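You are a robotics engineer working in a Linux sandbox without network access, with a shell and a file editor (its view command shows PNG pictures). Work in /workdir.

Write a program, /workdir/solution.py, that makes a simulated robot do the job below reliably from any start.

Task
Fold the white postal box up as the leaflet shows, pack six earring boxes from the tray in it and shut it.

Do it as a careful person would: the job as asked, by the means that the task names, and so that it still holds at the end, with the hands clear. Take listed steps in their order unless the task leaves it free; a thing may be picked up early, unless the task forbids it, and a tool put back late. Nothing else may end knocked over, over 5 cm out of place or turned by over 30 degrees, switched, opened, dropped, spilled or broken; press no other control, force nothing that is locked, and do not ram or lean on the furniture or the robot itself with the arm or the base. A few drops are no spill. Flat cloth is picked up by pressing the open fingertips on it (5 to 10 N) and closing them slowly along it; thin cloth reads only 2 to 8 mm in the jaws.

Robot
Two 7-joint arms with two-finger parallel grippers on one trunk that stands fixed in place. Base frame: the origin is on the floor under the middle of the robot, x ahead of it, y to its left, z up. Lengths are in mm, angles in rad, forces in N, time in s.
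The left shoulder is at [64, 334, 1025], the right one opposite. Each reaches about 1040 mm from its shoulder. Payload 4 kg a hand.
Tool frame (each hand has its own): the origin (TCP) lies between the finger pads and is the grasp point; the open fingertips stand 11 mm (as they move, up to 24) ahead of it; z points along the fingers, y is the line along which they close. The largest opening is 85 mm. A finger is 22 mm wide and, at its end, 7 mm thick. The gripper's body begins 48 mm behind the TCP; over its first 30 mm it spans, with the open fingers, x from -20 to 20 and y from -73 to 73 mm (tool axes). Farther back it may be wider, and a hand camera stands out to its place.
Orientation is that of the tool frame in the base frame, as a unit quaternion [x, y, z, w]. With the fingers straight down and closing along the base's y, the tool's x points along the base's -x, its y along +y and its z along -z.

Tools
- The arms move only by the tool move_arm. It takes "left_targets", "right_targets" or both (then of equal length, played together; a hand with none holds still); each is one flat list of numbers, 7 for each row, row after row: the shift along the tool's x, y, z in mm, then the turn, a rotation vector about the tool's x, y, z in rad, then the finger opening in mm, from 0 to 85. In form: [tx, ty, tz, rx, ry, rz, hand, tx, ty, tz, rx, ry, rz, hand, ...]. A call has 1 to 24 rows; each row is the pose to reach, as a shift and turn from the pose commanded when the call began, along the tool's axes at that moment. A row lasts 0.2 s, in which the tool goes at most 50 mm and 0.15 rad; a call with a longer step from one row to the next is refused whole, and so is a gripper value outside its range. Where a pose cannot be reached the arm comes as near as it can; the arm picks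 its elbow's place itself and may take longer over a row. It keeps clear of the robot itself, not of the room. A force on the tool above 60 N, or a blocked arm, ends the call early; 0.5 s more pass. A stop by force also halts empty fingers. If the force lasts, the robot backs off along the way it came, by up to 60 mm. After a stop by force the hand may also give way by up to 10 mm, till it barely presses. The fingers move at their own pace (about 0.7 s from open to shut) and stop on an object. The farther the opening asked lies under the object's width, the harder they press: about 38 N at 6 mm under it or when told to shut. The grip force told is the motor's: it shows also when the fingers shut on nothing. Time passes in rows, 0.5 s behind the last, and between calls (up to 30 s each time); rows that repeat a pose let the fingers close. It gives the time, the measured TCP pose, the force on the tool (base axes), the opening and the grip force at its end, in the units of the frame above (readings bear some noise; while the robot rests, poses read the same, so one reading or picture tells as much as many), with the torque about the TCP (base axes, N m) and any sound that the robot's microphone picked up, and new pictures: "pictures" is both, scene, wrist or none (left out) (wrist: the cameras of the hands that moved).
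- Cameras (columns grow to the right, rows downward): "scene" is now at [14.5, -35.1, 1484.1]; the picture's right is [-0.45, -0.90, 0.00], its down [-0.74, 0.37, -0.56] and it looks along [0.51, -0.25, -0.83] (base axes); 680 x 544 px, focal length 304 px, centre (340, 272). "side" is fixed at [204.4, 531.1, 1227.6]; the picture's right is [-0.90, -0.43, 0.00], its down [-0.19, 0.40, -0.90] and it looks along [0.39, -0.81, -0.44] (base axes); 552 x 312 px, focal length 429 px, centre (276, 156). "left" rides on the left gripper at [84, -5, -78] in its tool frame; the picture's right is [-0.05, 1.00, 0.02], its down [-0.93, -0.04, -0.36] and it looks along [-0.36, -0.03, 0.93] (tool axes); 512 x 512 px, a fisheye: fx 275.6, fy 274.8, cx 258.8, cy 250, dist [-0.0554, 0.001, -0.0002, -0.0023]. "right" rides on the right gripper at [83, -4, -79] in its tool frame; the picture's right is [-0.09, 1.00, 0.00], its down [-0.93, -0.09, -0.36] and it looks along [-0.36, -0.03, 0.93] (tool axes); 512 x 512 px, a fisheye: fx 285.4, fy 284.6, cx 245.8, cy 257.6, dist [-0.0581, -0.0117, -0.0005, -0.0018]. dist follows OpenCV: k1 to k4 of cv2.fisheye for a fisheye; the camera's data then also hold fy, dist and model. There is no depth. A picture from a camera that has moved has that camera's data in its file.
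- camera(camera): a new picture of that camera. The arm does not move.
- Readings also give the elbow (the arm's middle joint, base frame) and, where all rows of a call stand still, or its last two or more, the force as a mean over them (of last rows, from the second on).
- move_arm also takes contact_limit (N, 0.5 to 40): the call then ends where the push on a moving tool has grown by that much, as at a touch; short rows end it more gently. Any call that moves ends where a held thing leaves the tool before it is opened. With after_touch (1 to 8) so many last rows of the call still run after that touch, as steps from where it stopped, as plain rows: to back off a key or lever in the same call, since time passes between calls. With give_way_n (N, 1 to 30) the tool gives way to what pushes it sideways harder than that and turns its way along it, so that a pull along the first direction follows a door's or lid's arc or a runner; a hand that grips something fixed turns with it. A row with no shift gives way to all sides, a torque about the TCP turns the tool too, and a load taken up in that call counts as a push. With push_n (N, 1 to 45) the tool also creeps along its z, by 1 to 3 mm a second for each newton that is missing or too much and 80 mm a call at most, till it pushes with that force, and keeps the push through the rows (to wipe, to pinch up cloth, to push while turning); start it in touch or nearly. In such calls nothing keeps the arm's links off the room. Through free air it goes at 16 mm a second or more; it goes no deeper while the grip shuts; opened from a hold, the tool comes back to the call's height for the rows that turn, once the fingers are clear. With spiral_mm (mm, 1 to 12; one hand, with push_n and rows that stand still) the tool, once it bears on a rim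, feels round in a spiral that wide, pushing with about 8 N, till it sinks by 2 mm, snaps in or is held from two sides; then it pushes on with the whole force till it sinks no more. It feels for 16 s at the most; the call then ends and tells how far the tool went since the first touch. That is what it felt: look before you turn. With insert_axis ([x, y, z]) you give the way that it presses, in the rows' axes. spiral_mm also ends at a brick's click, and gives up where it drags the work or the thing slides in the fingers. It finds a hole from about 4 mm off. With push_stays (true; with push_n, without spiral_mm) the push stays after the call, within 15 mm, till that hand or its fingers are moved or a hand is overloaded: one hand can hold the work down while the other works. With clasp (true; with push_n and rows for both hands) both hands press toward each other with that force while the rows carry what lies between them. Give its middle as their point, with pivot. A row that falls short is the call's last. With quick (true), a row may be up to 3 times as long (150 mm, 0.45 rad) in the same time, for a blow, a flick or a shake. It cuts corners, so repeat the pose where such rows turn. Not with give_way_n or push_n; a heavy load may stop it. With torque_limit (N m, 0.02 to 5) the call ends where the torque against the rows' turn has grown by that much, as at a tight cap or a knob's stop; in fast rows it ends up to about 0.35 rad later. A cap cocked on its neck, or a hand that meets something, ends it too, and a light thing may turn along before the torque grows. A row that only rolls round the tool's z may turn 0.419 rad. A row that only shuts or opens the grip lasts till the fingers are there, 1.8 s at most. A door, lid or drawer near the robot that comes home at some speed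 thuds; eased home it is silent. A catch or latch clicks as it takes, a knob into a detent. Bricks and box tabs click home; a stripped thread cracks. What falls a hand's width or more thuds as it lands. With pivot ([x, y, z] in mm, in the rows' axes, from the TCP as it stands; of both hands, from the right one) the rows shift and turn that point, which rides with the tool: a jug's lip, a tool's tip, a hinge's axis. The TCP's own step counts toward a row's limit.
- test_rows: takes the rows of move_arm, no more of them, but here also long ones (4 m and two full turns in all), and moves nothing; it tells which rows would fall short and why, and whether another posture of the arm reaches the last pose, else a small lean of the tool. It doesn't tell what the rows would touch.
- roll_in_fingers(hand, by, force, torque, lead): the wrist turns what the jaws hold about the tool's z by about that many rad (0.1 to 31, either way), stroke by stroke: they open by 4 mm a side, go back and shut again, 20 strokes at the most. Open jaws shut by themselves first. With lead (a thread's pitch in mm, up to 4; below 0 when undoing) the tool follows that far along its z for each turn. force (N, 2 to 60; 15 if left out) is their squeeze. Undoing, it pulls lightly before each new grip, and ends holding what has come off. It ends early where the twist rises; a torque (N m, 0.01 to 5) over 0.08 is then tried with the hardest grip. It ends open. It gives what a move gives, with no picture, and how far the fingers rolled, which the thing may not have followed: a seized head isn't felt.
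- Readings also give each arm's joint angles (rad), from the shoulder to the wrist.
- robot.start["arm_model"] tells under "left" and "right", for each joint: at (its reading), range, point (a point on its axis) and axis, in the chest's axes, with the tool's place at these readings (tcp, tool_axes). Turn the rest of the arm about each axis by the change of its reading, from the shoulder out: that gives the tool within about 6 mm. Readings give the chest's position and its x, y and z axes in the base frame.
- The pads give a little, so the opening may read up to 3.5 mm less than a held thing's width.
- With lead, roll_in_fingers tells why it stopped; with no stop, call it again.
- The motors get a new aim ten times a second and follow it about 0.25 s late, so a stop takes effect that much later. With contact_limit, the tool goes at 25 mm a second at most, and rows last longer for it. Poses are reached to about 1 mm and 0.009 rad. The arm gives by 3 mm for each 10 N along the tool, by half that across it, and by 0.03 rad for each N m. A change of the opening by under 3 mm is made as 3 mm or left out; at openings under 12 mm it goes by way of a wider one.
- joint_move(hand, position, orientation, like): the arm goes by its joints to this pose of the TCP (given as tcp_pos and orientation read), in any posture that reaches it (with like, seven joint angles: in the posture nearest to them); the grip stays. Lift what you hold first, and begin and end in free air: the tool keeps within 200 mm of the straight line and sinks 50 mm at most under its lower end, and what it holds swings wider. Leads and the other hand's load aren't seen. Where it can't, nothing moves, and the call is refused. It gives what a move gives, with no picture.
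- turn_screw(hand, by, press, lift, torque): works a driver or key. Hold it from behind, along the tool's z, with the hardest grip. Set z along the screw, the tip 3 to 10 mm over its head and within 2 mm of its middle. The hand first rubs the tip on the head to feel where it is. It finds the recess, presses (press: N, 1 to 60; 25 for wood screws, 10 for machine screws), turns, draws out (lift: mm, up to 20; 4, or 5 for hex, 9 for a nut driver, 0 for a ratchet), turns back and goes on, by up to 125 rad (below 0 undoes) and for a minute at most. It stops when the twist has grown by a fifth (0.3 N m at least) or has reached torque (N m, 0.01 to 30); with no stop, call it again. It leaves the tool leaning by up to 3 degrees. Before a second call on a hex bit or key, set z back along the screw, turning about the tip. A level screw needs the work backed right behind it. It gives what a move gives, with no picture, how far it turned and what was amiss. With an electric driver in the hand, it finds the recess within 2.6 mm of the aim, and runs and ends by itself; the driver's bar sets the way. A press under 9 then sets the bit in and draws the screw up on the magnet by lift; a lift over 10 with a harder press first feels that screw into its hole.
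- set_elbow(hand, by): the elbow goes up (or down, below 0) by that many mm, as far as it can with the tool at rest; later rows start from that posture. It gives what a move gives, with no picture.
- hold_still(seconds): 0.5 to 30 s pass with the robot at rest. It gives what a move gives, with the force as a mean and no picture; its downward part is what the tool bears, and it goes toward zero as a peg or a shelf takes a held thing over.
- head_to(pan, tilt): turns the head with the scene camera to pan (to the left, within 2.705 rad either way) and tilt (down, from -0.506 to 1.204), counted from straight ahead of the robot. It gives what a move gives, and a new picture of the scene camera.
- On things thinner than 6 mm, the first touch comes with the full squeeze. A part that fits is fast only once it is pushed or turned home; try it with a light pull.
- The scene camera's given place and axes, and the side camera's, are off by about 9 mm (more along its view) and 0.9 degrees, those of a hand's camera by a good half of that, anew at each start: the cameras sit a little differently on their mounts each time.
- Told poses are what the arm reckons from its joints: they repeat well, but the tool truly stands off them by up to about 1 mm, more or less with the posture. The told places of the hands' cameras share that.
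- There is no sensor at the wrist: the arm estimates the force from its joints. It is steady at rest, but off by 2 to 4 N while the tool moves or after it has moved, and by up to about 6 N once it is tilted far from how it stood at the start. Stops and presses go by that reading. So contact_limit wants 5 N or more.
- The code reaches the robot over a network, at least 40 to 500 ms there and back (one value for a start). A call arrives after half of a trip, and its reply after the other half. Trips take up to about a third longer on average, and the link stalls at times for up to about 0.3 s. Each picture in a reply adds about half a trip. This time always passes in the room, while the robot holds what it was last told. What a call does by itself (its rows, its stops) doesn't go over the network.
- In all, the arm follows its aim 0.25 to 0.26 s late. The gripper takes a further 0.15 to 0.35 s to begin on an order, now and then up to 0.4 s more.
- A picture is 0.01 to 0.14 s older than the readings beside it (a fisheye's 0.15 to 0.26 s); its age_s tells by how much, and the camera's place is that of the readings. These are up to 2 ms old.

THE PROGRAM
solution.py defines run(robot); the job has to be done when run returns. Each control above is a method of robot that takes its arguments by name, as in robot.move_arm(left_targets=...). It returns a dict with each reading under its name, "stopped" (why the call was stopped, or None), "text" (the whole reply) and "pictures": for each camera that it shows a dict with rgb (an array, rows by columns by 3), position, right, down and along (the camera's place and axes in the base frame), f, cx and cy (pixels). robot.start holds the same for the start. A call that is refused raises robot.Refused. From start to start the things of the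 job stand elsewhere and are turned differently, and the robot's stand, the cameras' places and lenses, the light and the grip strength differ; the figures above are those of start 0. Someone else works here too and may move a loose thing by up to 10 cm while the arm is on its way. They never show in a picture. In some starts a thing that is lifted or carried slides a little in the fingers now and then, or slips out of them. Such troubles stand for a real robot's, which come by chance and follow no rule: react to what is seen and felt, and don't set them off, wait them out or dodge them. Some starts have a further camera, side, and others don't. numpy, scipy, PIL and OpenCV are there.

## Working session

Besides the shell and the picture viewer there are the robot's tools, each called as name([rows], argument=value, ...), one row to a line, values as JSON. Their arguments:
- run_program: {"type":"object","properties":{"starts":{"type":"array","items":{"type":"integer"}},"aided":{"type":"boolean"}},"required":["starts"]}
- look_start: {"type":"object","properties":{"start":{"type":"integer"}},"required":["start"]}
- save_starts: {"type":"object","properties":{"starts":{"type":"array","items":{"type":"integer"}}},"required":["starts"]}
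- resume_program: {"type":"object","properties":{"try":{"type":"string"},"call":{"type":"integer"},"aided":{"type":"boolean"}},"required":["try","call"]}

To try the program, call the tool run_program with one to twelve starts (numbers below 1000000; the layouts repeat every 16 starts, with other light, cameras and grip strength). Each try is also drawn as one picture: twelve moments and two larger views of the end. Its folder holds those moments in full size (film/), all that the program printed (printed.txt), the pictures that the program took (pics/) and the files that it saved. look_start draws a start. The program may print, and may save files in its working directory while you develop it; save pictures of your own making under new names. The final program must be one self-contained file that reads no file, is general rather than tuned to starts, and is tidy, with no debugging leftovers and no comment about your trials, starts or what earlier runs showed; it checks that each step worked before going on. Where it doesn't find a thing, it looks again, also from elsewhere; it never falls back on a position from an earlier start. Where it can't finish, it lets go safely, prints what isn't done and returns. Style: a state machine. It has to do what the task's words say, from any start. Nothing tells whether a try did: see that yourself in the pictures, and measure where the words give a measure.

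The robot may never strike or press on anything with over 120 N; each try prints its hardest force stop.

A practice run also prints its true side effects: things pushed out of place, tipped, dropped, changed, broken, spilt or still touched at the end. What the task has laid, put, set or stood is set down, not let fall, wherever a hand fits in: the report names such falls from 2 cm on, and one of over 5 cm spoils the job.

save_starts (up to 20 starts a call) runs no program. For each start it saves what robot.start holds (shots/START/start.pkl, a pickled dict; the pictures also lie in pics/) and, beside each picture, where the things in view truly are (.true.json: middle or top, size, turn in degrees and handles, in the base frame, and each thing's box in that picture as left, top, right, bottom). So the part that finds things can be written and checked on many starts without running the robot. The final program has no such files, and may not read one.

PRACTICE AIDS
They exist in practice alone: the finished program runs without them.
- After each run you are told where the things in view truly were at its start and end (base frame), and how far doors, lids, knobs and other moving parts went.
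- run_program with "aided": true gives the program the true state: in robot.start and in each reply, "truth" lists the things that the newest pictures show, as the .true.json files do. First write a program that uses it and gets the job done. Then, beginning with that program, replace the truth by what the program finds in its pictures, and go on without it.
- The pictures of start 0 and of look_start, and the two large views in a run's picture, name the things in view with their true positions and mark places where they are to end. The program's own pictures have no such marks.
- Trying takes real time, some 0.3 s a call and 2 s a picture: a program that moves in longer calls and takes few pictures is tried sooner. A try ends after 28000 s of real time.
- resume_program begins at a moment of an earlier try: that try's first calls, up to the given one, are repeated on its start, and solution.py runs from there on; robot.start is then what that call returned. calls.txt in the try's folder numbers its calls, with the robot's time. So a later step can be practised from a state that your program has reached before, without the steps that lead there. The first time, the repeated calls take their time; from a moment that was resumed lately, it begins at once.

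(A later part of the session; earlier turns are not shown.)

View /tmp/m.png

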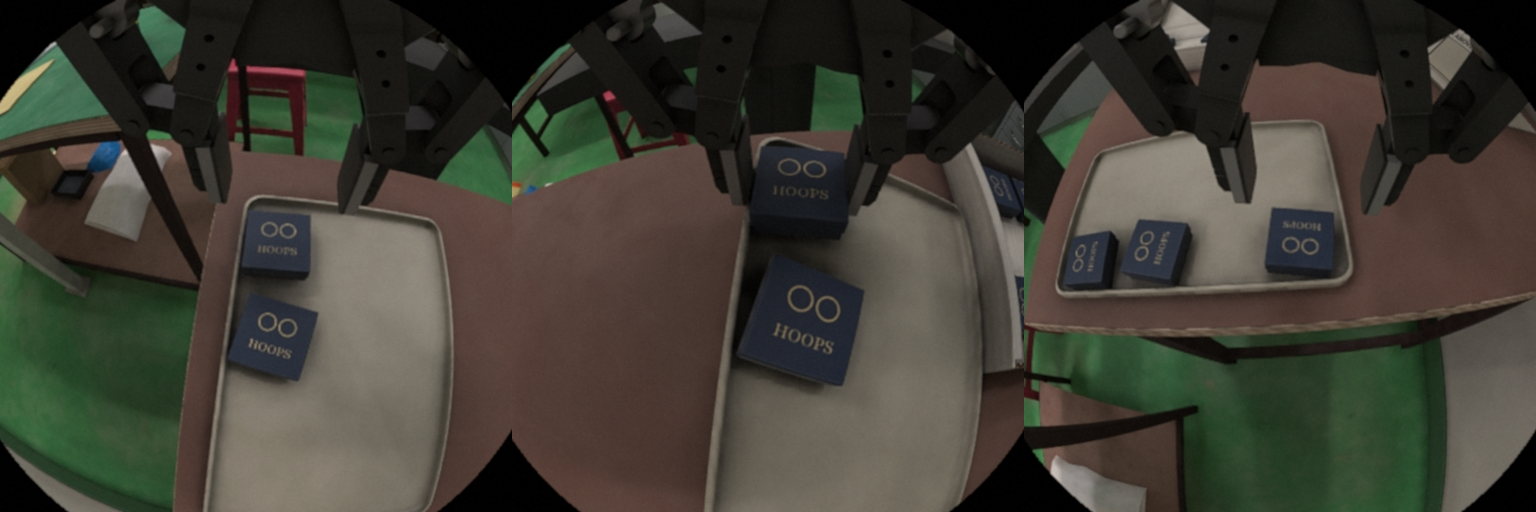

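```bash
cd /workdir/dev; wc -l p*.py d_wrap.py; cat p0_head.py p1_model.py
```

```text
   51 p0_head.py
  142 p1_model.py
  240 p2_vision.py
   93 p3_search.py
   66 p3_t_cases.py
  181 p4_arms.py
  791 p5_job.py
   80 d_wrap.py
 1644 total
"""Fold a postal box from its flat blank, pack six earring boxes in it and shut it.

Lengths are in mm, angles in degrees and forces in N.
"""
import collections
import dataclasses
import math

import cv2
import numpy as np
from scipy import linalg, ndimage, optimize
from scipy.spatial.transform import Rotation

HANDS = ('left', 'right')
OTHER = {'left': 'right', 'right': 'left'}
SIGN = {'left': 1, 'right': -1}
X, Y, Z = np.eye(3)


class Trouble(Exception):
    """A step has not worked."""


def sin(angle):
    return math.sin(math.radians(angle))


def cos(angle):
    return math.cos(math.radians(angle))


def toward(angle):
    return np.array([cos(angle), sin(angle)])


def bearing(v):
    return math.degrees(math.atan2(v[1], v[0]))


def wrap(angle, half=180.):
    return (angle + half) % (2 * half) - half


def unit(v):
    return np.asarray(v, float) / np.linalg.norm(v)


def turn(axis, angle):
    return Rotation.from_rotvec(np.radians(angle) * np.asarray(axis, float)).as_matrix()


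# ---------------------------------------------------------------- the box
# Box axes: u from the floor's middle toward the lid, v to the left, w up from the table.

CARD = 3.0


def mirrored(half):
    return half + [(u, -v) for u, v in reversed(half)]


def blank_panels():
    """name: (parent, point on the crease, crease axis, outline on the flat blank)."""
    panels = {
        'floor': (None, None, None, mirrored([(-69, 91.5), (69, 91.5)])),
        'front': ('floor', (-69, 0), Y, mirrored([(-106, 92.7), (-69, 92.7)])),
        'top': ('front', (-106, 0), Y, mirrored([(-112, 88.5), (-106, 88.5)])),
        'inner': ('top', (-112, 0), Y, mirrored([(-148.2, 33.5), (-150, 35), (-150, 65.5), (-148.2, 67),
                                                 (-148.2, 86), (-112, 88.5)])),
        'back': ('floor', (69, 0), -Y, mirrored([(69, 92.7), (106, 92.7)])),
        'lid': ('back', (106, 0), -Y, mirrored([(106, 88), (235, 88)])),
        'tuck': ('lid', (235, 0), -Y, mirrored([(235, 82), (264, 71.3)])),
    }
    for hand, s in zip(HANDS, (1, -1)):
        def sided(points):
            return [(u, s * v) for u, v in points[::s]]
        panels[hand + ' side'] = ('floor', (0, s * 91.5), s * X,
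                                  sided([(-66, 91.5), (-66, 128.5), (66, 128.5), (66, 91.5)]))
        panels[hand + ' front ear'] = (hand + ' side', (-66, 0), Y,
                                       sided([(-113, 94.8), (-113, 117), (-92, 127), (-66, 127), (-66, 94.8)]))
        panels[hand + ' back ear'] = (hand + ' side', (66, 0), -Y,
                                      sided([(66, 94.8), (66, 127), (90, 127), (110, 117), (110, 94.8)]))
        panels[hand + ' wing'] = ('lid', (0, s * 88), s * X,
                                  sided([(113, 88), (114, 95), (122, 105), (144, 116.7), (217, 116.7), (228, 88)]))
    return {k: (p, c, a, np.array(o, float)) for k, (p, c, a, o) in panels.items()}


PANELS = blank_panels()
SLOTS = [np.array([(-65.3, s * 32), (-65.3, s * 68.5), (-61.2, s * 68.5), (-61.2, s * 32)][::-s], float) for s in (1, -1)]


def within(outline, points):
    """Which of the 2-D points lie inside the outline."""
    a, b = outline, np.roll(outline, -1, 0)
    x, y = points[..., 0, None], points[..., 1, None]
    cross = (a[:, 1] > y) != (b[:, 1] > y)
    at = a[:, 0] + (y - a[:, 1]) * (b[:, 0] - a[:, 0]) / np.where(a[:, 1] == b[:, 1], 1, b[:, 1] - a[:, 1])
    return (cross & (x < at)).sum(-1) % 2 == 1


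def outline_samples(spacing=4.):
    """Points along each panel's cut edges and creases: name -> (points, outward normals, is a cut edge)."""
    samples = {}
    for name, (_, _, _, outline) in PANELS.items():
        points, normals = [], []
        for ring in [outline] + (SLOTS if name == 'floor' else []):
            for a, b in zip(ring, np.roll(ring, -1, 0)):
                length = np.linalg.norm(b - a)
                if length > 6:
                    along = (b - a) / length
                    for t in np.linspace(3, length - 3, max(1, round((length - 6) / spacing) + 1)):
                        points.append(a + t * along)
                        normals.append([-along[1], along[0]])
        points, normals = np.array(points), np.array(normals)
        joined = np.zeros(len(points), bool)
        for other, (_, _, _, ring) in PANELS.items():
            if other != name:
                joined |= within(ring, points + 0.5 * normals)
        samples[name] = points, normals, ~joined
    return samples


SAMPLES = outline_samples()


class Box:
    """Where the box is (x, y, z of the table, yaw of u, whether it is tipped back on its lid) and how far each crease is folded."""

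    def __init__(self, **values):
        self.values = dict.fromkeys(['x', 'y', 'z', 'yaw', 'on lid'] + list(PANELS)[1:], 0.)
        self.values.update(values)

    def __getitem__(self, name):
        return self.values[name]

    def changed(self, changes):
        return Box(**{**self.values, **changes})

    def stances(self):
        """The ways in which it can stand as it is folded."""
        return [self] + [self.changed({'on lid': 1 - self['on lid']})] * int(20 < self['back'] < 70)

    def walls(self, play):
        return {name: play for name in ('left side', 'right side', 'back') if self[name]}

    def lid_rise(self):
        return 180 - self['back'] - self['lid']

    def at(self, u, v, w=0.):
        return np.array([self['x'], self['y'], self['z']]) + turn(Z, self['yaw']) @ [u, v, w]

    def local(self, point):
        return turn(Z, -self['yaw']) @ (np.asarray(point) - self.at(0, 0))

    def frames(self):
        """name -> (R, t), which take a point of the flat blank's middle plane to the base frame."""
        frames, tip = {}, self['on lid'] * self['back']
        for name, (parent, crease, axis, _) in PANELS.items():
            if parent is None:
                (R, t), crease, axis, angle = (turn(Z, self['yaw']), self.at(0, 0, CARD / 2)), (69, 0), Y, tip
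            else:
                (R, t), angle = frames[parent], self[name]
            fold, pivot = turn(axis, angle), np.array([*crease, 0.])
            frames[name] = R @ fold, t + R @ (pivot - fold @ pivot)
        return frames

    def point(self, name, u, v, off=0.):
        R, t = self.frames()[name]
        return R @ [u, v, off] + t

    def height(self):
        return max((PANELS[name][3] @ R[2, :2] + t[2]).max() for name, (R, t) in self.frames().items()) - self['z']

    def footprint(self):
        """Points (u, v) under the cut edges."""
        frames = self.changed({'x': 0, 'y': 0, 'yaw': 0}).frames()
        return np.vstack([points[cut][::4] @ frames[name][0][:2, :2].T + frames[name][1][:2]
                          for name, (points, _, cut) in SAMPLES.items()])

    def hits(self, eye, points, skip=None):
        """For each point, the share of the way from the eye to it at which the ray first meets card."""
        first = np.full(len(points), np.inf)
        for name, (R, t) in self.frames().items():
            if name == skip:
                continue
            e, p = (eye - t) @ R, (points - t) @ R
            for face in (-CARD / 2, CARD / 2):
                share = (face - e[2]) / np.where(p[:, 2] == e[2], 1e-9, p[:, 2] - e[2])
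                met = (share > 0) & within(PANELS[name][3], e[:2] + share[:, None] * (p[:, :2] - e[:2]))
                first = np.where(met, np.minimum(first, share), first)
        return first
```

```bash
cd /workdir/dev; cat p4_arms.py p3_t_cases.py
```

```text
# ---------------------------------------------------------------- the arms
# A hand's pose is [x, y, z, azimuth, lean x, lean y, gap]: the point midway between the finger ends, the way
# that the hand's camera stands out, how far the hand leans toward x and y, and the opening.


def attitude(azimuth, lean_x, lean_y):
    return turn([-lean_y, lean_x, 0], 1.) @ turn(Z, azimuth) @ np.diag([1., -1., -1.])


def tool_frame(pose):
    R = attitude(*pose[3:6])
    return pose[:3] - R[:, 2] * finger_reach(pose[6]), R


def changed(pose, **values):
    pose = np.array(pose, float)
    for name, value in values.items():
        pose[{'z': 2, 'azimuth': 3, 'lean': slice(4, 6), 'gap': 6}[name]] = value
    return pose


class Arms:
    def __init__(self, robot):
        self.robot, self.reply, self.clicks = robot, robot.start, 0
        self.shoulder, self.aim = {}, {}
        for hand in HANDS:
            joint = np.array(robot.start['arm_model'][hand]['point'][1]) @ np.array(self.reply['chest axes'])
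            self.shoulder[hand] = joint + self.reply['chest position']
            roll = SIGN[hand] * math.degrees(self.reply[hand + '_joint angles'][6])
            azimuth = self.outward(hand, self.reply[hand + '_tcp_pos']) - roll
            self.aim[hand] = changed(np.zeros(7), azimuth=azimuth, gap=np.clip(self.gap(hand), 0, 85))
            self.aim[hand] = self.measured(hand)

    def outward(self, hand, point):
        """The azimuth in the middle of the wrist's range."""
        return bearing(np.asarray(point)[:2] - self.shoulder[hand][:2])

    def azimuth(self, hand, point, wanted):
        middle = self.outward(hand, point)
        return middle + wrap(wanted - middle)

    def strain(self, hand, pose):
        """How far the pose lies beyond what the arm reaches with ease."""
        wrist = pose[:3] - 330 * attitude(*pose[3:6])[:, 2]
        distance = np.linalg.norm(wrist - self.shoulder[hand])
        return max(0, abs(pose[3] - self.outward(hand, pose)) - 150) + max(0, distance - 680, 290 - distance)

    def gap(self, hand):
        return self.reply[hand + '_finger_gap']

    def force(self, hand):
        return np.array(self.reply[hand + '_ft_force'], float)

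    def tool(self, hand):
        return np.array(self.reply[hand + '_tcp_pos']), Rotation.from_quat(self.reply[hand + '_orientation']).as_matrix()

    def measured(self, hand):
        (tcp, R), (azimuth, gap) = self.tool(hand), self.aim[hand][[3, 6]]
        lean = math.degrees(math.atan2(np.hypot(*R[:2, 2]), -R[2, 2])) * toward(bearing(-R[:, 2]))
        azimuth += wrap(bearing(turn([lean[1], -lean[0], 0], 1.) @ R[:, 0]) - azimuth)
        return np.r_[tcp + R[:, 2] * finger_reach(gap), azimuth, lean, gap]

    def give(self, hand):
        """How far the hand is held off its aim; the arm is springy, so this shows even a light push."""
        return (self.measured(hand) - self.aim[hand])[:3]

    def take(self, reply):
        self.reply = {**self.reply, **reply}
        self.clicks += sum(line.count('click') for line in reply['text'].split('\n') if line.startswith('heard'))

    def wait(self, seconds):
        self.take(self.robot.hold_still(seconds=seconds))

    def play(self, rows, **options):
        """One call of move_arm through these poses; tells why it stopped, if it did."""
        for hand, poses in rows.items():
            origin, axes = tool_frame(self.aim[hand])
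            options[hand + '_targets'] = [
                float(value) for pose, (tcp, R) in zip(poses, map(tool_frame, poses))
                for value in (*(tcp - origin) @ axes, *Rotation.from_matrix(axes.T @ R).as_rotvec(), pose[6])]
        self.take(self.robot.move_arm(pictures='none', **options))
        for hand, poses in rows.items():
            self.aim[hand] = poses[-1]
            if self.reply['stopped'] or 'push_n' in options or np.linalg.norm(self.give(hand)) > 15:
                self.aim[hand] = self.measured(hand)
        return self.reply['stopped']

    def together(self, ways, step=45., swing=8., **options):
        """Move the hands through their poses, by step mm and swing degrees a row at most."""
        ways = {hand: np.vstack([self.aim[hand], way]) for hand, way in ways.items()}
        legs = {hand: np.diff(way, axis=0) for hand, way in ways.items()}
        counts = 1
        for leg in legs.values():
            turned = np.linalg.norm(leg[:, 3:6], axis=1)
            shifted = np.linalg.norm(leg[:, :3], axis=1) + 0.45 * turned + 0.2 * np.abs(leg[:, 6])
            counts = np.maximum(counts, np.ceil(np.maximum(shifted / step, turned / swing)).astype(int))
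        rows = {hand: [way[i] + legs[hand][i] * (k + 1) / n for i, n in enumerate(counts) for k in range(n)]
                for hand, way in ways.items()}
        for done in range(0, counts.sum(), 24):
            part = {hand: poses[done:done + 24] for hand, poses in rows.items()}
            stopped = self.play(part, **options)
            if stopped and 'left the tool' in stopped:  # also told when card that a finger pushes slides off it
                behind = sum(np.linalg.norm(np.array(part[hand])[:, :6] - self.aim[hand][:6], axis=1) for hand in part)
                rest = min(done + np.argmin(behind) + 1, counts.sum() - 1)
                return self.together({hand: poses[rest:] for hand, poses in rows.items()}, step, swing, **options)
            if stopped and 'contact_limit' in options:
                return True
            if stopped:
                raise Trouble(stopped)
        return False

    def move(self, hand, way, **options):
        return self.together({hand: way}, **options)

    def shift(self, hand, by, **options):
        return self.move(hand, self.aim[hand] + np.r_[by, 0, 0, 0, 0], **options)

    def grip(self, hand, gap):
        self.move(hand, [changed(self.aim[hand], gap=gap)] * 4)

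    def glide(self, ways):
        """A move in free air, after which the hands are where they are aimed."""
        for _ in range(2):
            self.together(ways)
            self.aim.update({hand: self.measured(hand) for hand in ways})
            ends = {hand: np.atleast_2d(way)[-1] for hand, way in ways.items()}
            ways = {hand: end for hand, end in ends.items() if np.linalg.norm(self.aim[hand] - end) > 15}
            if not ways:
                return
        raise Trouble('a hand does not get to its place')

    def rise(self, hand, z):
        if self.aim[hand][2] < z - 5:
            self.glide({hand: changed(self.aim[hand], z=z)})

    def over(self, hand, pose, z):
        """Go up to the height z, then across to above the pose; the wrist turns well away from the other hand."""
        here, there = (changed(p, z=max(z, p[2])) for p in (self.aim[hand], pose))
        way = [here, there]
        if abs(here[3] - there[3]) > 30:
            s = SIGN[hand]
            clear = s * self.aim[OTHER[hand]][1] + 250
            way[1:1] = [np.r_[max(p[0], 430), s * clear, p[2:]] for p in (here, there) if s * p[1] < clear]
        self.glide({hand: way})

    def aside(self, *hands, z):
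        """Go up to the height z, then out of the way."""
        ways = {hand: [changed(self.aim[hand], z=max(z, self.aim[hand][2])),
                       np.r_[self.shoulder[hand] + (350, 50 * SIGN[hand], 0), 60 * SIGN[hand], 0, 0, 85]] for hand in hands}
        ways = {hand: way for hand, way in ways.items() if np.linalg.norm(way[1] - self.aim[hand]) > 20}
        if ways:
            self.glide(ways)

    def settle(self, hand, pose, **options):
        """Go exactly to a pose that should be free."""
        self.move(hand, pose, **options)
        miss = np.linalg.norm(self.measured(hand)[:3] - pose[:3])
        if miss > 4:
            raise Trouble(f'something is in the way of the {hand} hand')
        if miss > 0.7:
            self.aim[hand] = self.measured(hand)
            self.move(hand, pose)

    def press(self, hand, force=40):
        """Press on what is just below, without pushing it sideways, and keep pressing."""
        free = self.force(hand)
        if not self.shift(hand, -20 * Z, contact_limit=6):
            raise Trouble('there is nothing to hold down')
        self.move(hand, [self.aim[hand]] * 5, push_n=force, push_stays=True)
        eased = self.aim[hand] + np.r_[(self.force(hand) - free)[:2] / 1.8, np.zeros(5)]
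        self.move(hand, [eased] * 5, push_n=force, push_stays=True)

    def touch_down(self, hand, lowest):
        """Lower the hand till it meets something, and give the height of that."""
        while self.move(hand, changed(self.aim[hand], z=lowest), contact_limit=6):
            self.shift(hand, -3 * Z)
            if self.give(hand)[2] > 1.5:
                return self.measured(hand)[2]
        raise Trouble('the hand meets nothing where the box was seen')



# ---------------------------------------------------------------- the earring boxes
# An earring box is called a case here; its place is [x, y, yaw].

CASE_SIDE, CASE_HEIGHT = 39., 16.
TRAY_FLOOR, TRAY_RIM = 4., 11.


def case_outline(case, eye, top):
    """The case as it appears on the level of its top."""
    corners = np.array([[*(case[:2] + CASE_SIDE / math.sqrt(2) * toward(case[2] + angle)), z]
                        for angle in range(45, 360, 90) for z in (top, top - CASE_HEIGHT)])
    return cv2.convexHull(cast(corners, eye, top).astype(np.float32))[:, 0]


def blueness(rgb, white):
    warm, green = np.moveaxis(tint(rgb) - white, -1, 0)
    return -warm - np.abs(green)


def find_cases(view, white, top, grid):
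    """The places of the cases on this grid, whose tops are about at the given level."""
    rgb, seen = view.from_above(top, grid)
    blue = np.clip((blueness(rgb, white) - 0.03) / 0.15, 0, 1) * seen
    from_middle = np.linalg.norm(square(np.zeros(2), 40), axis=2)
    inside, around = from_middle < 18, (from_middle > 30) & (from_middle < 38)
    score, cases = cv2.filter2D(blue, -1, inside / inside.sum() - around / around.sum()), []
    while score.max() > 0.42:
        cases.append(np.r_[grid.reshape(-1, 2)[score.argmax()], 0])
        score[np.linalg.norm(grid - cases[-1][:2], axis=2) < 35] = 0
    misfits = np.zeros(len(cases))
    for i in list(range(len(cases))) * 2:
        cases[i], misfits[i] = fit_case(view, white, top, cases[i], cases[:i] + cases[i + 1:])
    find_cases.debug = misfits  # dev
    return [case for case, misfit in zip(cases, misfits) if misfit < 0.4]


def fit_case(view, white, top, case, others):
    """Gives the case's exact place, and the share of its area by which the picture differs from that."""
    grid = square(case, 42)
    rgb, seen = view.from_above(top, grid)
    blue, from_middle = blueness(rgb, white), np.linalg.norm(grid - case[:2], axis=2)
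    blue = np.clip(1.3 * blue / max(0.1, np.percentile(blue[from_middle < 18], 65)) - 0.15, 0, 1)
    seen &= (from_middle < 40) & (paint(grid, [(case_outline(other, view.eye, top), 1) for other in others]) < 0.1)

    def misfit(place):
        printed = np.abs((grid - place[:2]) @ turn(Z, place[2])[:2, :2]).max(2) < 14
        misses = (paint(grid, [(case_outline(place, view.eye, top), 1)]) - blue) ** 2
        return (misses * np.where(printed, 0.2, 1))[seen].sum() / CASE_SIDE ** 2

    case = min((np.r_[case[:2], yaw] for yaw in range(0, 90, 15)), key=misfit)
    options = {'initial_simplex': np.vstack([case, case + np.diag([3, 3, 6])]), 'xatol': 0.2, 'fatol': 1}
    found = optimize.minimize(misfit, case, method='Nelder-Mead', options=options)
    return found.x, found.fun + 0.6 * (1 - seen[from_middle < 20].mean())


def finger_prints(point, closing, reaches=(25, 32, 39)):
    """Points under the two fingers as they stand open about a case."""
    return np.array([point[:2] + s * reach * toward(closing) + across * toward(closing + 90)
                     for s in (1, -1) for reach in reaches for across in (-11, -5, 0, 5, 11)])


def clearance(points, cases):
    """How far the points stay from these cases."""
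    return min([np.abs((points - case[:2]) @ turn(Z, case[2])[:2, :2]).max(1).min() - CASE_SIDE / 2 for case in cases] + [99])
```

```bash
cd /workdir/dev; sed -n 1,420p p5_job.py
```

```text
# ---------------------------------------------------------------- the job

PLACE = {'x': 20, 'y': 20, 'yaw': 5}
END = {'front': -1, 'back': 1}
MIDDLE = 57.  # u of the blank's middle
TRAVEL = 160.  # height at which the hands pass over the things on the table
BERTHS = [(29, 50, 180), (29, -50, 180), (-16, 50, 180), (-16, -50, 180), (-23, 0, -90), (32, 0, -90)]  # u, v, azimuth
CARRY = 45.  # height at which a case passes over the front wall
HEAD_VIEWS = (0, 0.98), (-0.5, 0.9), (0.5, 0.9)
STEPS = ['find_blank', 'calibrate', 'fold_first_side', 'fold_second_side', 'fold_front_ears', 'raise_front', 'roll_front',
         'lock_front', 'fold_back_ears', 'raise_back', 'fold_far_wing', 'fold_near_wing', 'fold_tuck', 'pick_case',
         'place_case', 'shut_lid', 'check_lid']
SHUT = {'back': 87, 'lid': 93, 'tuck': 87, 'left wing': 95, 'right wing': 95, 'left back ear': 92, 'right back ear': 92}
SPRUNG = [{'back': back, 'lid': lid, 'tuck': 55} for back, lid in ((40, 5), (50, 25), (52, 45))]
TRIES = 5


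@dataclasses.dataclass
class Flap:
    """A part of the blank that one hand folds up from the table."""
    name: str
    crease: tuple  # the point of its crease at which the hand works
    out: float  # the way in which it lies from there
    length: float
    gap: float  # the opening of the hand
    bite: float  # how far the hand is aimed into its cut edge

    def spots(self):
        """Where the fingers and the hand's camera need room."""
        return [(*(self.crease + (self.length + d) * toward(self.out) + k * toward(self.out + 90)), 20, edge)
                for d, width, edge in ((6, 30, 10), (28, 30, OVERHANG), (70, 45, OVERHANG), (125, 45, OVERHANG))
                for k in (-width, 0, width)]

    def behind(self, angle, r, press=0., up=0.):
        """The point of its outer face at r from the crease, as (outward, up)."""
        return r * cos(angle) + CARD / 2 * sin(angle) - press, CARD / 2 * (1 - cos(angle)) + r * sin(angle) + up


SIDES = {side: Flap(side + ' side', (0, 91.5 * s), 90 * s, 37, 50, 10) for side, s in SIGN.items()}
WINGS = {side: Flap(side + ' wing', (180, 88 * s), 90 * s, 26.5, 40, 11) for side, s in SIGN.items()}
FRONT = Flap('front', (-69, 0), 180, 79.2, 40, 6.5)
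FRONT_GRIP = 'right', (-66, 0), -90, 3 * CARD
LID_SPOTS = (WINGS['left'].spots() + WINGS['right'].spots()
             + [(u, s * v, room, OVERHANG) for s in (1, -1)
                for u, v, room in ((-95, 15, 20), (256, 135, 35), (264, 70, 18), (300, 25, 25))])


def front_chain(front, top, inner, r, off):
    """The point of the inner wall at r from its crease and off its middle plane, as (outward, up)."""
    point, angle = np.array([0, CARD / 2]), 0
    for length, fold in ((37, front), (6, top), (r, inner)):
        angle += fold
        point = point + length * toward(angle)
    return point + off * toward(angle - 90)


def both(part, value):
    return {f'{side} {part}': value for side in HANDS}


class Job:
    def __init__(self, robot):
        self.robot, self.arms = robot, Arms(robot)
        self.box, self.table, self.mounts, self.sights = None, None, {}, {}
        self.whites, self.first, self.source, self.berth, self.taken = {}, None, None, None, None
        self.packed, self.state, self.failed, self.failures = 0, STEPS[0], None, collections.Counter()

    # ---- looking

    def view(self, camera):
        arms = self.arms
        arms.wait(0.5)
        arms.take(self.robot.camera(camera=camera))
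        solids = [solid for hand in HANDS for solid in
                  hand_solids(*arms.tool(hand), arms.gap(hand), None if hand == camera else arms.reply[hand + '_elbow'])]
        view = View(arms.reply['pictures'][camera], camera, self.mounts.get(camera), solids)
        if camera in HANDS:
            tcp, R = arms.tool(camera)
            self.sights[camera] = (view.eye - tcp) @ R, view.R @ [0, -sin(22), cos(22)] @ R
        return view

    def find_box(self, guesses, yaws, free, enough):
        """Look round with the head till enough of the box's outline is seen."""
        for pan, tilt in HEAD_VIEWS:
            self.robot.head_to(pan=pan, tilt=tilt)
            view = self.view('scene')
            box, score = max((search_box(guess, view, yaws) for guess in guesses), key=lambda found: found[1])
            box, share = fit_box(box, [view], free, spans=(5, 3, 2.5))
            self.note('found', score=score, share=share)
            if share > enough:
                self.box = box
                return
        raise Trouble('the box is not in sight')

    def expect(self, changes):
        self.box = self.box.changed(changes)

    def enough(self):
        """The share of the outline that a hand's camera has to find; less once the head has looked too."""
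        return 0.2 if self.failures[self.state] else 0.32

    def confirm(self, hand):
        """A last look from where the hand is, before it touches the box."""
        box, share = fit_box(self.box, [self.view(hand)], {'x': 3, 'y': 3, 'yaw': 1, **self.box.walls(3)}, spans=(12, 6, 4))
        moved = np.linalg.norm(box.at(0, 0) - self.box.at(0, 0))
        self.note('confirm', share=share, moved=moved)
        if share < self.enough() or moved > 8:
            raise Trouble('the box has moved')
        self.expect({name: box[name] for name in PLACE})

    def look_down(self, hand, point, distance, azimuth=0):
        """A picture with the point in the middle of the part that the fingers leave free."""
        arms, (eye, sight) = self.arms, self.sights[hand]
        R = attitude(azimuth, 0, 0)
        tips = point + R @ (finger_reach(85) * Z - eye - distance * sight)
        arms.over(hand, np.r_[tips, azimuth, 0, 0, 85], self.clear())
        return self.view(hand)

    def inspect(self, hand, creases, point=(0, 0), distance=290):
        """Look down on the box: where it is, and how far these creases (name: least and most angle) are folded."""
        self.rise(hand)
        self.aside(OTHER[hand])
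        failures = self.failures[self.state]
        view = self.look_down(hand, self.box.at(*(point + 35 * bool(failures) * toward(110 * failures))), distance)
        fits = []
        for box in self.box.stances():
            box, _ = fit_box(box, [view], {**PLACE, **box.walls(1.5), **dict.fromkeys(creases, 3)}, spans=(16, 8, 4))
            if creases:
                box = read_creases(box, view, self.table, creases)
            fits.append(fit_box(box, [view], {**PLACE, **dict.fromkeys(creases, 0.5)}, spans=(8, 4, 2.5)))
        box, share = max(fits, key=lambda fit: fit[1])
        self.note('inspect', shares=[round(fit[1], 2) for fit in fits], angles={name: box[name] for name in creases})
        if share < self.enough():
            raise Trouble('the box is not as expected')
        self.box = box
        return view

    def require(self, name, least, most):
        if not least <= self.box[name] <= most:
            raise Trouble(f'the {name} stands at {self.box[name]:.0f} degrees')

    def map_table(self):
        self.aside(*HANDS)
        self.robot.head_to(pan=HEAD_VIEWS[0][0], tilt=HEAD_VIEWS[0][1])
        self.table = Table(self.view('scene'), self.box)

    # ---- moving about the box

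    def pose(self, hand, point, azimuth, lean=(0, 0), gap=0., box=None):
        """A hand's pose from its values in the box's axes."""
        box = box or self.box
        at = box.at(*point)
        return np.r_[at, self.arms.azimuth(hand, at, azimuth + box['yaw']), turn(Z, box['yaw'])[:2, :2] @ lean, gap]

    def clear(self):
        return self.box['z'] + max(TRAVEL, self.box.height() + 30)

    def aside(self, *hands):
        self.arms.aside(*hands, z=self.clear())

    def rise(self, hand):
        self.arms.rise(hand, self.clear())

    def reach(self, hand, pose, height=None, look=False):
        """Go to the pose from above."""
        self.arms.over(hand, pose, self.box['z'] + height if height else self.clear())
        if look:
            point = self.box.local(pose[:3])
            self.arms.glide({hand: changed(pose, z=max(pose[2], self.box['z'] + 90))})
            self.confirm(hand)
            pose = np.r_[self.box.at(*point), pose[3:]]
        self.arms.settle(hand, pose)

    def hold(self, hand, point, away):
        """Hold the card down at this point, with the hand leaning away from the work and toward its own side."""
        own = 90 * SIGN[hand] - self.box['yaw']
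        self.reach(hand, self.pose(hand, (*point, 13), own, 20 * unit(0.4 * toward(away) + toward(own))), look=True)
        self.arms.press(hand)
        self.note('hold', hand)

    def pinch(self, hand, point, azimuth, thickness):
        """Take a wall between the fingers."""
        self.reach(hand, self.pose(hand, (*point, 12), azimuth, gap=34), look=True)
        self.arms.grip(hand, 0)
        self.note('pinch', hand)
        if abs(self.arms.gap(hand) - thickness) > 0.7 * thickness:
            raise Trouble('the wall is not between the fingers')

    def make_room(self, spots):
        """Slide the box by a standing wall to where it lies handy and these spots round it have room."""
        self.map_table()
        outline = [(u, v, 18, OVERHANG) for u, v in self.box.footprint()] + [(0, 0, 0, 100)]
        start = self.box['x'], self.box['y'], 90 + wrap(self.box['yaw'] - 90)
        goal = self.table.best_place(outline + spots)
        self.note('room', now=self.table.cost(start, outline + spots), best=self.table.cost(goal, outline + spots), goal=goal)
        if self.table.cost(start, outline + spots) < self.table.cost(goal, outline + spots) + 60:
            return
        self.set_upright()
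        boxes = [self.box.changed(dict(zip(PLACE, place))) for place in self.table.way(start, goal, outline)]

        def way(hand, point, azimuth, _):
            return [self.pose(hand, (*point, 12.5), azimuth, box=box) for box in boxes]

        grips = [(hand, SIDES[self.first].crease, azimuth, CARD) for hand in HANDS for azimuth in (0, 180)]
        grip = min(grips, key=lambda grip: sum(self.arms.strain(grip[0], pose) + abs(pose[3]) / 100 for pose in way(*grip)))
        if self.box['front'] > 80:
            grip = FRONT_GRIP
        self.pinch(*grip)
        self.arms.move(grip[0], way(*grip), step=16, swing=5)
        self.box = boxes[-1]
        self.note('slid', grip[0])
        self.arms.grip(grip[0], 34)
        self.inspect(grip[0], {}, (40, 0))
        if np.linalg.norm(self.box.at(0, 0)[:2] - goal[:2]) > 10 or abs(self.box['yaw'] - goal[2]) > 6:
            raise Trouble('the box has not come along')

    # ---- folding

    def against(self, hand, flap, points):
        """Poses with the flanks of both fingers at these points (outward, up) from the flap's crease."""
        return [self.pose(hand, (*(flap.crease + (d + 11) * toward(flap.out)), w), flap.out, gap=flap.gap) for d, w in points]

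    def lift(self, hand, flap):
        """Press against the flap's cut edge and take it up by friction to 60 degrees."""
        arms, length, bite = self.arms, flap.length, flap.bite
        if self.box[flap.name] > 25:
            self.reach(hand, self.against(hand, flap, [flap.behind(self.box[flap.name], length, -10, -10)])[0])
            return
        self.reach(hand, self.against(hand, flap, [(length + 6, 7)])[0])
        arms.move(hand, self.against(hand, flap, [(length + 5, -2), (length - 5, -2)]), step=4)
        outward = toward(flap.out + self.box['yaw'])
        off = np.clip(arms.give(hand)[:2] @ outward - 5, -4, 4)
        self.note('edge', hand, off=off)
        self.expect({'x': self.box['x'] + off * outward[0], 'y': self.box['y'] + off * outward[1]})
        first = math.degrees(12 / length)
        loosen = [flap.behind(a, length, bite * cos(a), -0.6 * bite * sin(a)) for a in (first / 2, first, first, first / 2)]
        arms.move(hand, self.against(hand, flap, [(length - bite, -2)] * 2 + loosen + [(length + 4, 5)]), step=4)
        self.note('first', hand)
        arc = [flap.behind(a, length, np.interp(a, (10, 25), (bite, 0.7 * bite)) * cos(a), -4 * sin(a))
               for a in (10, 20, 30, 45, 60)]
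        arms.move(hand, self.against(hand, flap, [(length + 4, -1)] + [(length - bite, -1)] * 2 + arc), step=4 + length / 30)
        self.note('lift', hand)
        if arms.give(hand)[2] > 6:
            raise Trouble(f'the {flap.name} is jammed')

    def overfold(self, hand, flap, top):
        """Fold the lifted flap far over and keep it there, so that it springs back to upright."""
        r = 0.76 * flap.length
        way = [flap.behind(75, flap.length, 2, -7), flap.behind(90, r, 2)]
        way += [flap.behind(a, r - 5 * cos(a), 2 * sin(a), 1.5 * cos(a)) for a in np.linspace(105, top, 6)]
        self.arms.move(hand, self.against(hand, flap, way), step=5)
        self.note('top', hand)
        self.arms.wait(10)
        way = [flap.behind(a, r) for a in (140, 120, 100)] + [flap.behind(90, r, -22)]
        self.arms.move(hand, self.against(hand, flap, way), step=10)
        self.expect({flap.name: 0.58 * top})
        self.note('rest', hand)

    def side_strain(self, side, hand):
        flap = SIDES[side]
        pose = self.against(hand, flap, [(flap.length, 0)])[0]
        across = max(0, -SIGN[hand] * sin(pose[3]) - 0.2)
        return self.arms.strain(hand, pose) + 100 * across + abs(pose[3] - self.arms.outward(hand, pose)) / 100

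    def fold_side(self, side):
        flap = SIDES[side]
        hand = min(HANDS, key=lambda hand: self.side_strain(side, hand))
        self.note('side', side=side, hand=hand)
        self.aside(hand)
        apart = SIGN[hand] * sin(self.box['yaw'])
        flap = dataclasses.replace(flap, crease=(20 * apart, flap.crease[1]))
        self.hold(OTHER[hand], (-40 * apart, -40 * SIGN[side]), -flap.out)
        self.lift(hand, flap)
        self.overfold(hand, flap, 161 + 2 * self.failures[self.state])
        ears = [side + ' front ear', side + ' back ear']
        self.expect(dict.fromkeys(ears, -30))
        self.inspect(hand, {flap.name: (0, 115), **dict.fromkeys(ears, (-50, 15))}, (0, 40 * SIGN[side]))
        self.require(flap.name, 82, 112)

    def fold_ear(self, hand, side, end):
        """Swing an ear far in with the shut fingers."""
        su, sv = END[end], SIGN[side]

        def behind(angle, r, clear=0.):
            normal = toward(90 - angle)
            u, v = (66, 91.5) + r * toward(-angle) + (CARD / 2 + clear) * normal + (11, 7) * np.tanh(4 * normal)
            return self.pose(hand, (su * u, sv * v, 14), 90 - 90 * su)

        name = f'{side} {end} ear'
        if self.box[name] >= 80:
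            return
        self.reach(hand, behind(-55, 36, 8), height=70)
        self.arms.move(hand, [behind(a, np.interp(a, (60, 110), (38, 26))) for a in np.linspace(-55, 157, 20)], step=10)
        self.note('ear top', hand)
        self.arms.wait(10)
        self.arms.move(hand, [behind(a, 30, 3) for a in range(140, 50, -20)], step=20)
        self.expect({name: 94})
        self.note('ear rest', hand)

    def right_side(self, hand, side):
        """Set a side that has been drawn aside upright again, by a pinch."""
        self.reach(hand, self.pose(hand, (-38, SIDES[side].crease[1], 14), 180, gap=34), height=70)
        self.arms.grip(hand, 0)
        self.note('nudge', hand)
        self.arms.grip(hand, 20)
        self.note('nudged', hand)

    def check_ears(self, hand, end):
        self.inspect(hand, {**both('side', (60, 105)), **both(end + ' ear', (-45, 115))}, (30 * END[end], 0))
        for side in HANDS:
            self.require(side + ' side', 82, 112)
            self.require(f'{side} {end} ear', 80, 120)

    def corner(self, hand, point, lean, gap):
        """The pose with the fingers' corners that face the box's middle at this point (u, w)."""
        u, w = point + 11 * SIGN[hand] * toward(-lean)
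        return self.pose(hand, (u, 0, w), 90 - 90 * SIGN[hand], (lean, 0), gap)

    def on_lid(self, back, rise, r=95, lean=35, off=0):
        """The left hand's pose on the lid's outer face, at r from its crease."""
        off += CARD / 2 + max(0, 22 * sin(lean - rise))
        point = (69, CARD / 2) + 37 * toward(back) + r * toward(180 - rise) + off * toward(90 - rise)
        return self.corner('left', point, lean, 50)

    def set_upright(self):
        """Press the floor back down if the box rests on its open lid."""
        if self.box['on lid']:
            angles = np.linspace(self.box['back'] + 20, -4, 8)
            way = [self.pose('right', (69 - 60 * cos(a) + 8 * sin(a), 0, 6 + 60 * sin(a)), -90, (0.2 * a, 0)) for a in angles]
            self.aside('left')
            self.reach('right', way[0], look=True)
            self.arms.move('right', way, step=6)
            self.note('untipped', 'right')
            self.expect({'on lid': 0})
            self.inspect_lid('right')
            if self.box['on lid']:
                raise Trouble('the box does not stay upright')

    def inspect_lid(self, hand, creases=()):
        return self.inspect(hand, {'back': (0, 70), **dict(creases)}, (130, 0), 330)

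    def fold_wing(self, side):
        """The right hand presses the open lid to the table, which tips the box up, and the left folds the wing."""
        flap, s, arms = WINGS[side], SIGN[side], self.arms
        self.make_room(LID_SPOTS)
        way = [self.pose('right', (69 + 85 * cos(a) - 8 * sin(a), -35 * s, 12 + 85 * sin(a)), 0, (-28, 0))
               for a in np.linspace(10 if self.box['on lid'] else self.box['back'] + 20, 2, 8)]
        self.reach('right', way[0], look=True)
        arms.move('right', way, step=10)
        arms.press('right')
        self.note('tipped', 'right')
        self.expect({'on lid': 1})
        self.lift('left', flap)
        self.overfold('left', flap, 163 + 3 * self.failures[self.state])
        self.inspect_lid('left', {flap.name: (0, 120)})
        self.require(flap.name, 90, 125)

    def set_down(self, pose):
        """Lower the held case at this pose till it stands, and let go."""
        arms = self.arms
        arms.over('right', pose, self.box['z'] + CARRY + self.taken[1])
        height = arms.touch_down('right', self.box['z'] - 5)
        self.note('down', 'right')
        if height > self.box['z'] + TRAY_FLOOR + self.taken[1] + 11 and pose is not self.taken[0]:
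            raise Trouble('something lies where the earring box should go')
        arms.move('right', changed(arms.aim['right'], z=height + 0.3))
        arms.grip('right', CASE_SIDE + 6)
        self.taken = None
        arms.move('right', changed(arms.aim['right'], z=self.box['z'] + 50), step=15)

    def holds_case(self):
        return abs(self.arms.gap('right') - CASE_SIDE) < 4 and self.arms.reply['right_grip_force'] > 5

    def cases_in(self, view, point, reach):
        return find_cases(view, self.whites[view.name], self.box['z'] + TRAY_FLOOR + CASE_HEIGHT, square(point, reach))

    def cases_show(self):
        return bool(self.cases_in(self.view('scene'), self.box.at(0, 0), 130))

    def in_box(self, case):
        return (np.abs(self.box.local([*case[:2], 0])[:2]) < (62, 88)).all()

    def easiest(self, view, wanted, cases):
        """The wanted case that leaves the fingers most room, with the hand's azimuth in place of its yaw."""
        def bother(grip):
            others = [case for case in cases if np.linalg.norm(case[:2] - grip[:2]) > 1]
            prints, beyond = finger_prints(grip, grip[2] + 90), finger_prints(grip, grip[2] + 90, (36, 41))
            rim = np.maximum(0, (tint(view.from_above(self.box['z'] + TRAY_RIM, beyond[None])[0]) - self.whites['right'])[..., 0])
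            walls = min(abs(max(np.abs(self.box.local([*point, 0])[:2]) - (66, 91.5))) for point in prints)
            return (max(0, 4 - clearance(prints, others)) + max(0, 10 - walls) + 10 * rim.mean()
                    + abs(grip[2] - self.box['yaw'] + 150) / 200)

        return min((np.r_[case[:2], wrap(case[2], 45) + quarter] for case in wanted for quarter in (-90, 0)), key=bother)

    # ---- the states; each gives the name of the next

    def find_blank(self):
        self.let_go()
        guesses = [Box(x=500, z=self.arms.shoulder['left'][2] - drop) for drop in (240, 280, 320)]
        self.find_box(guesses, range(0, 360, 4), {**PLACE, 'z': 30}, 0.5)
        return 'calibrate'

    def calibrate(self):
        arms, views = self.arms, []
        middle = self.box.at(MIDDLE, 0)
        for hand in HANDS:
            for azimuth, height in ((-150, 150), (-40, 210), (70, 150)):
                azimuth = arms.azimuth(hand, middle, SIGN[hand] * azimuth)
                arms.glide({hand: [np.r_[middle[:2] - 40 * toward(azimuth), middle[2] + height, azimuth, 0, 0, 85]] * 2})
                views.append(self.view(hand))
            arms.glide({hand: np.r_[middle + 50 * Z, azimuth, 0, 0, 0]})
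            z = arms.touch_down(hand, middle[2] - 50) - CARD
            self.aside(hand)
        box, share = fit_box(self.box.changed({'z': z}), views, PLACE, spans=(24, 12, 6, 3, 2.5), remount=True)
        self.box = box
        scene = self.view('scene')
        fit_box(self.box, [scene], {}, spans=(10, 5, 2.5), remount=True)
        self.mounts = {view.name: view.mount for view in views + [scene]}
        for view in views + [scene]:
            rgb, seen = view.from_above(z, square(self.box.at(MIDDLE, 0), 60, 2))
```

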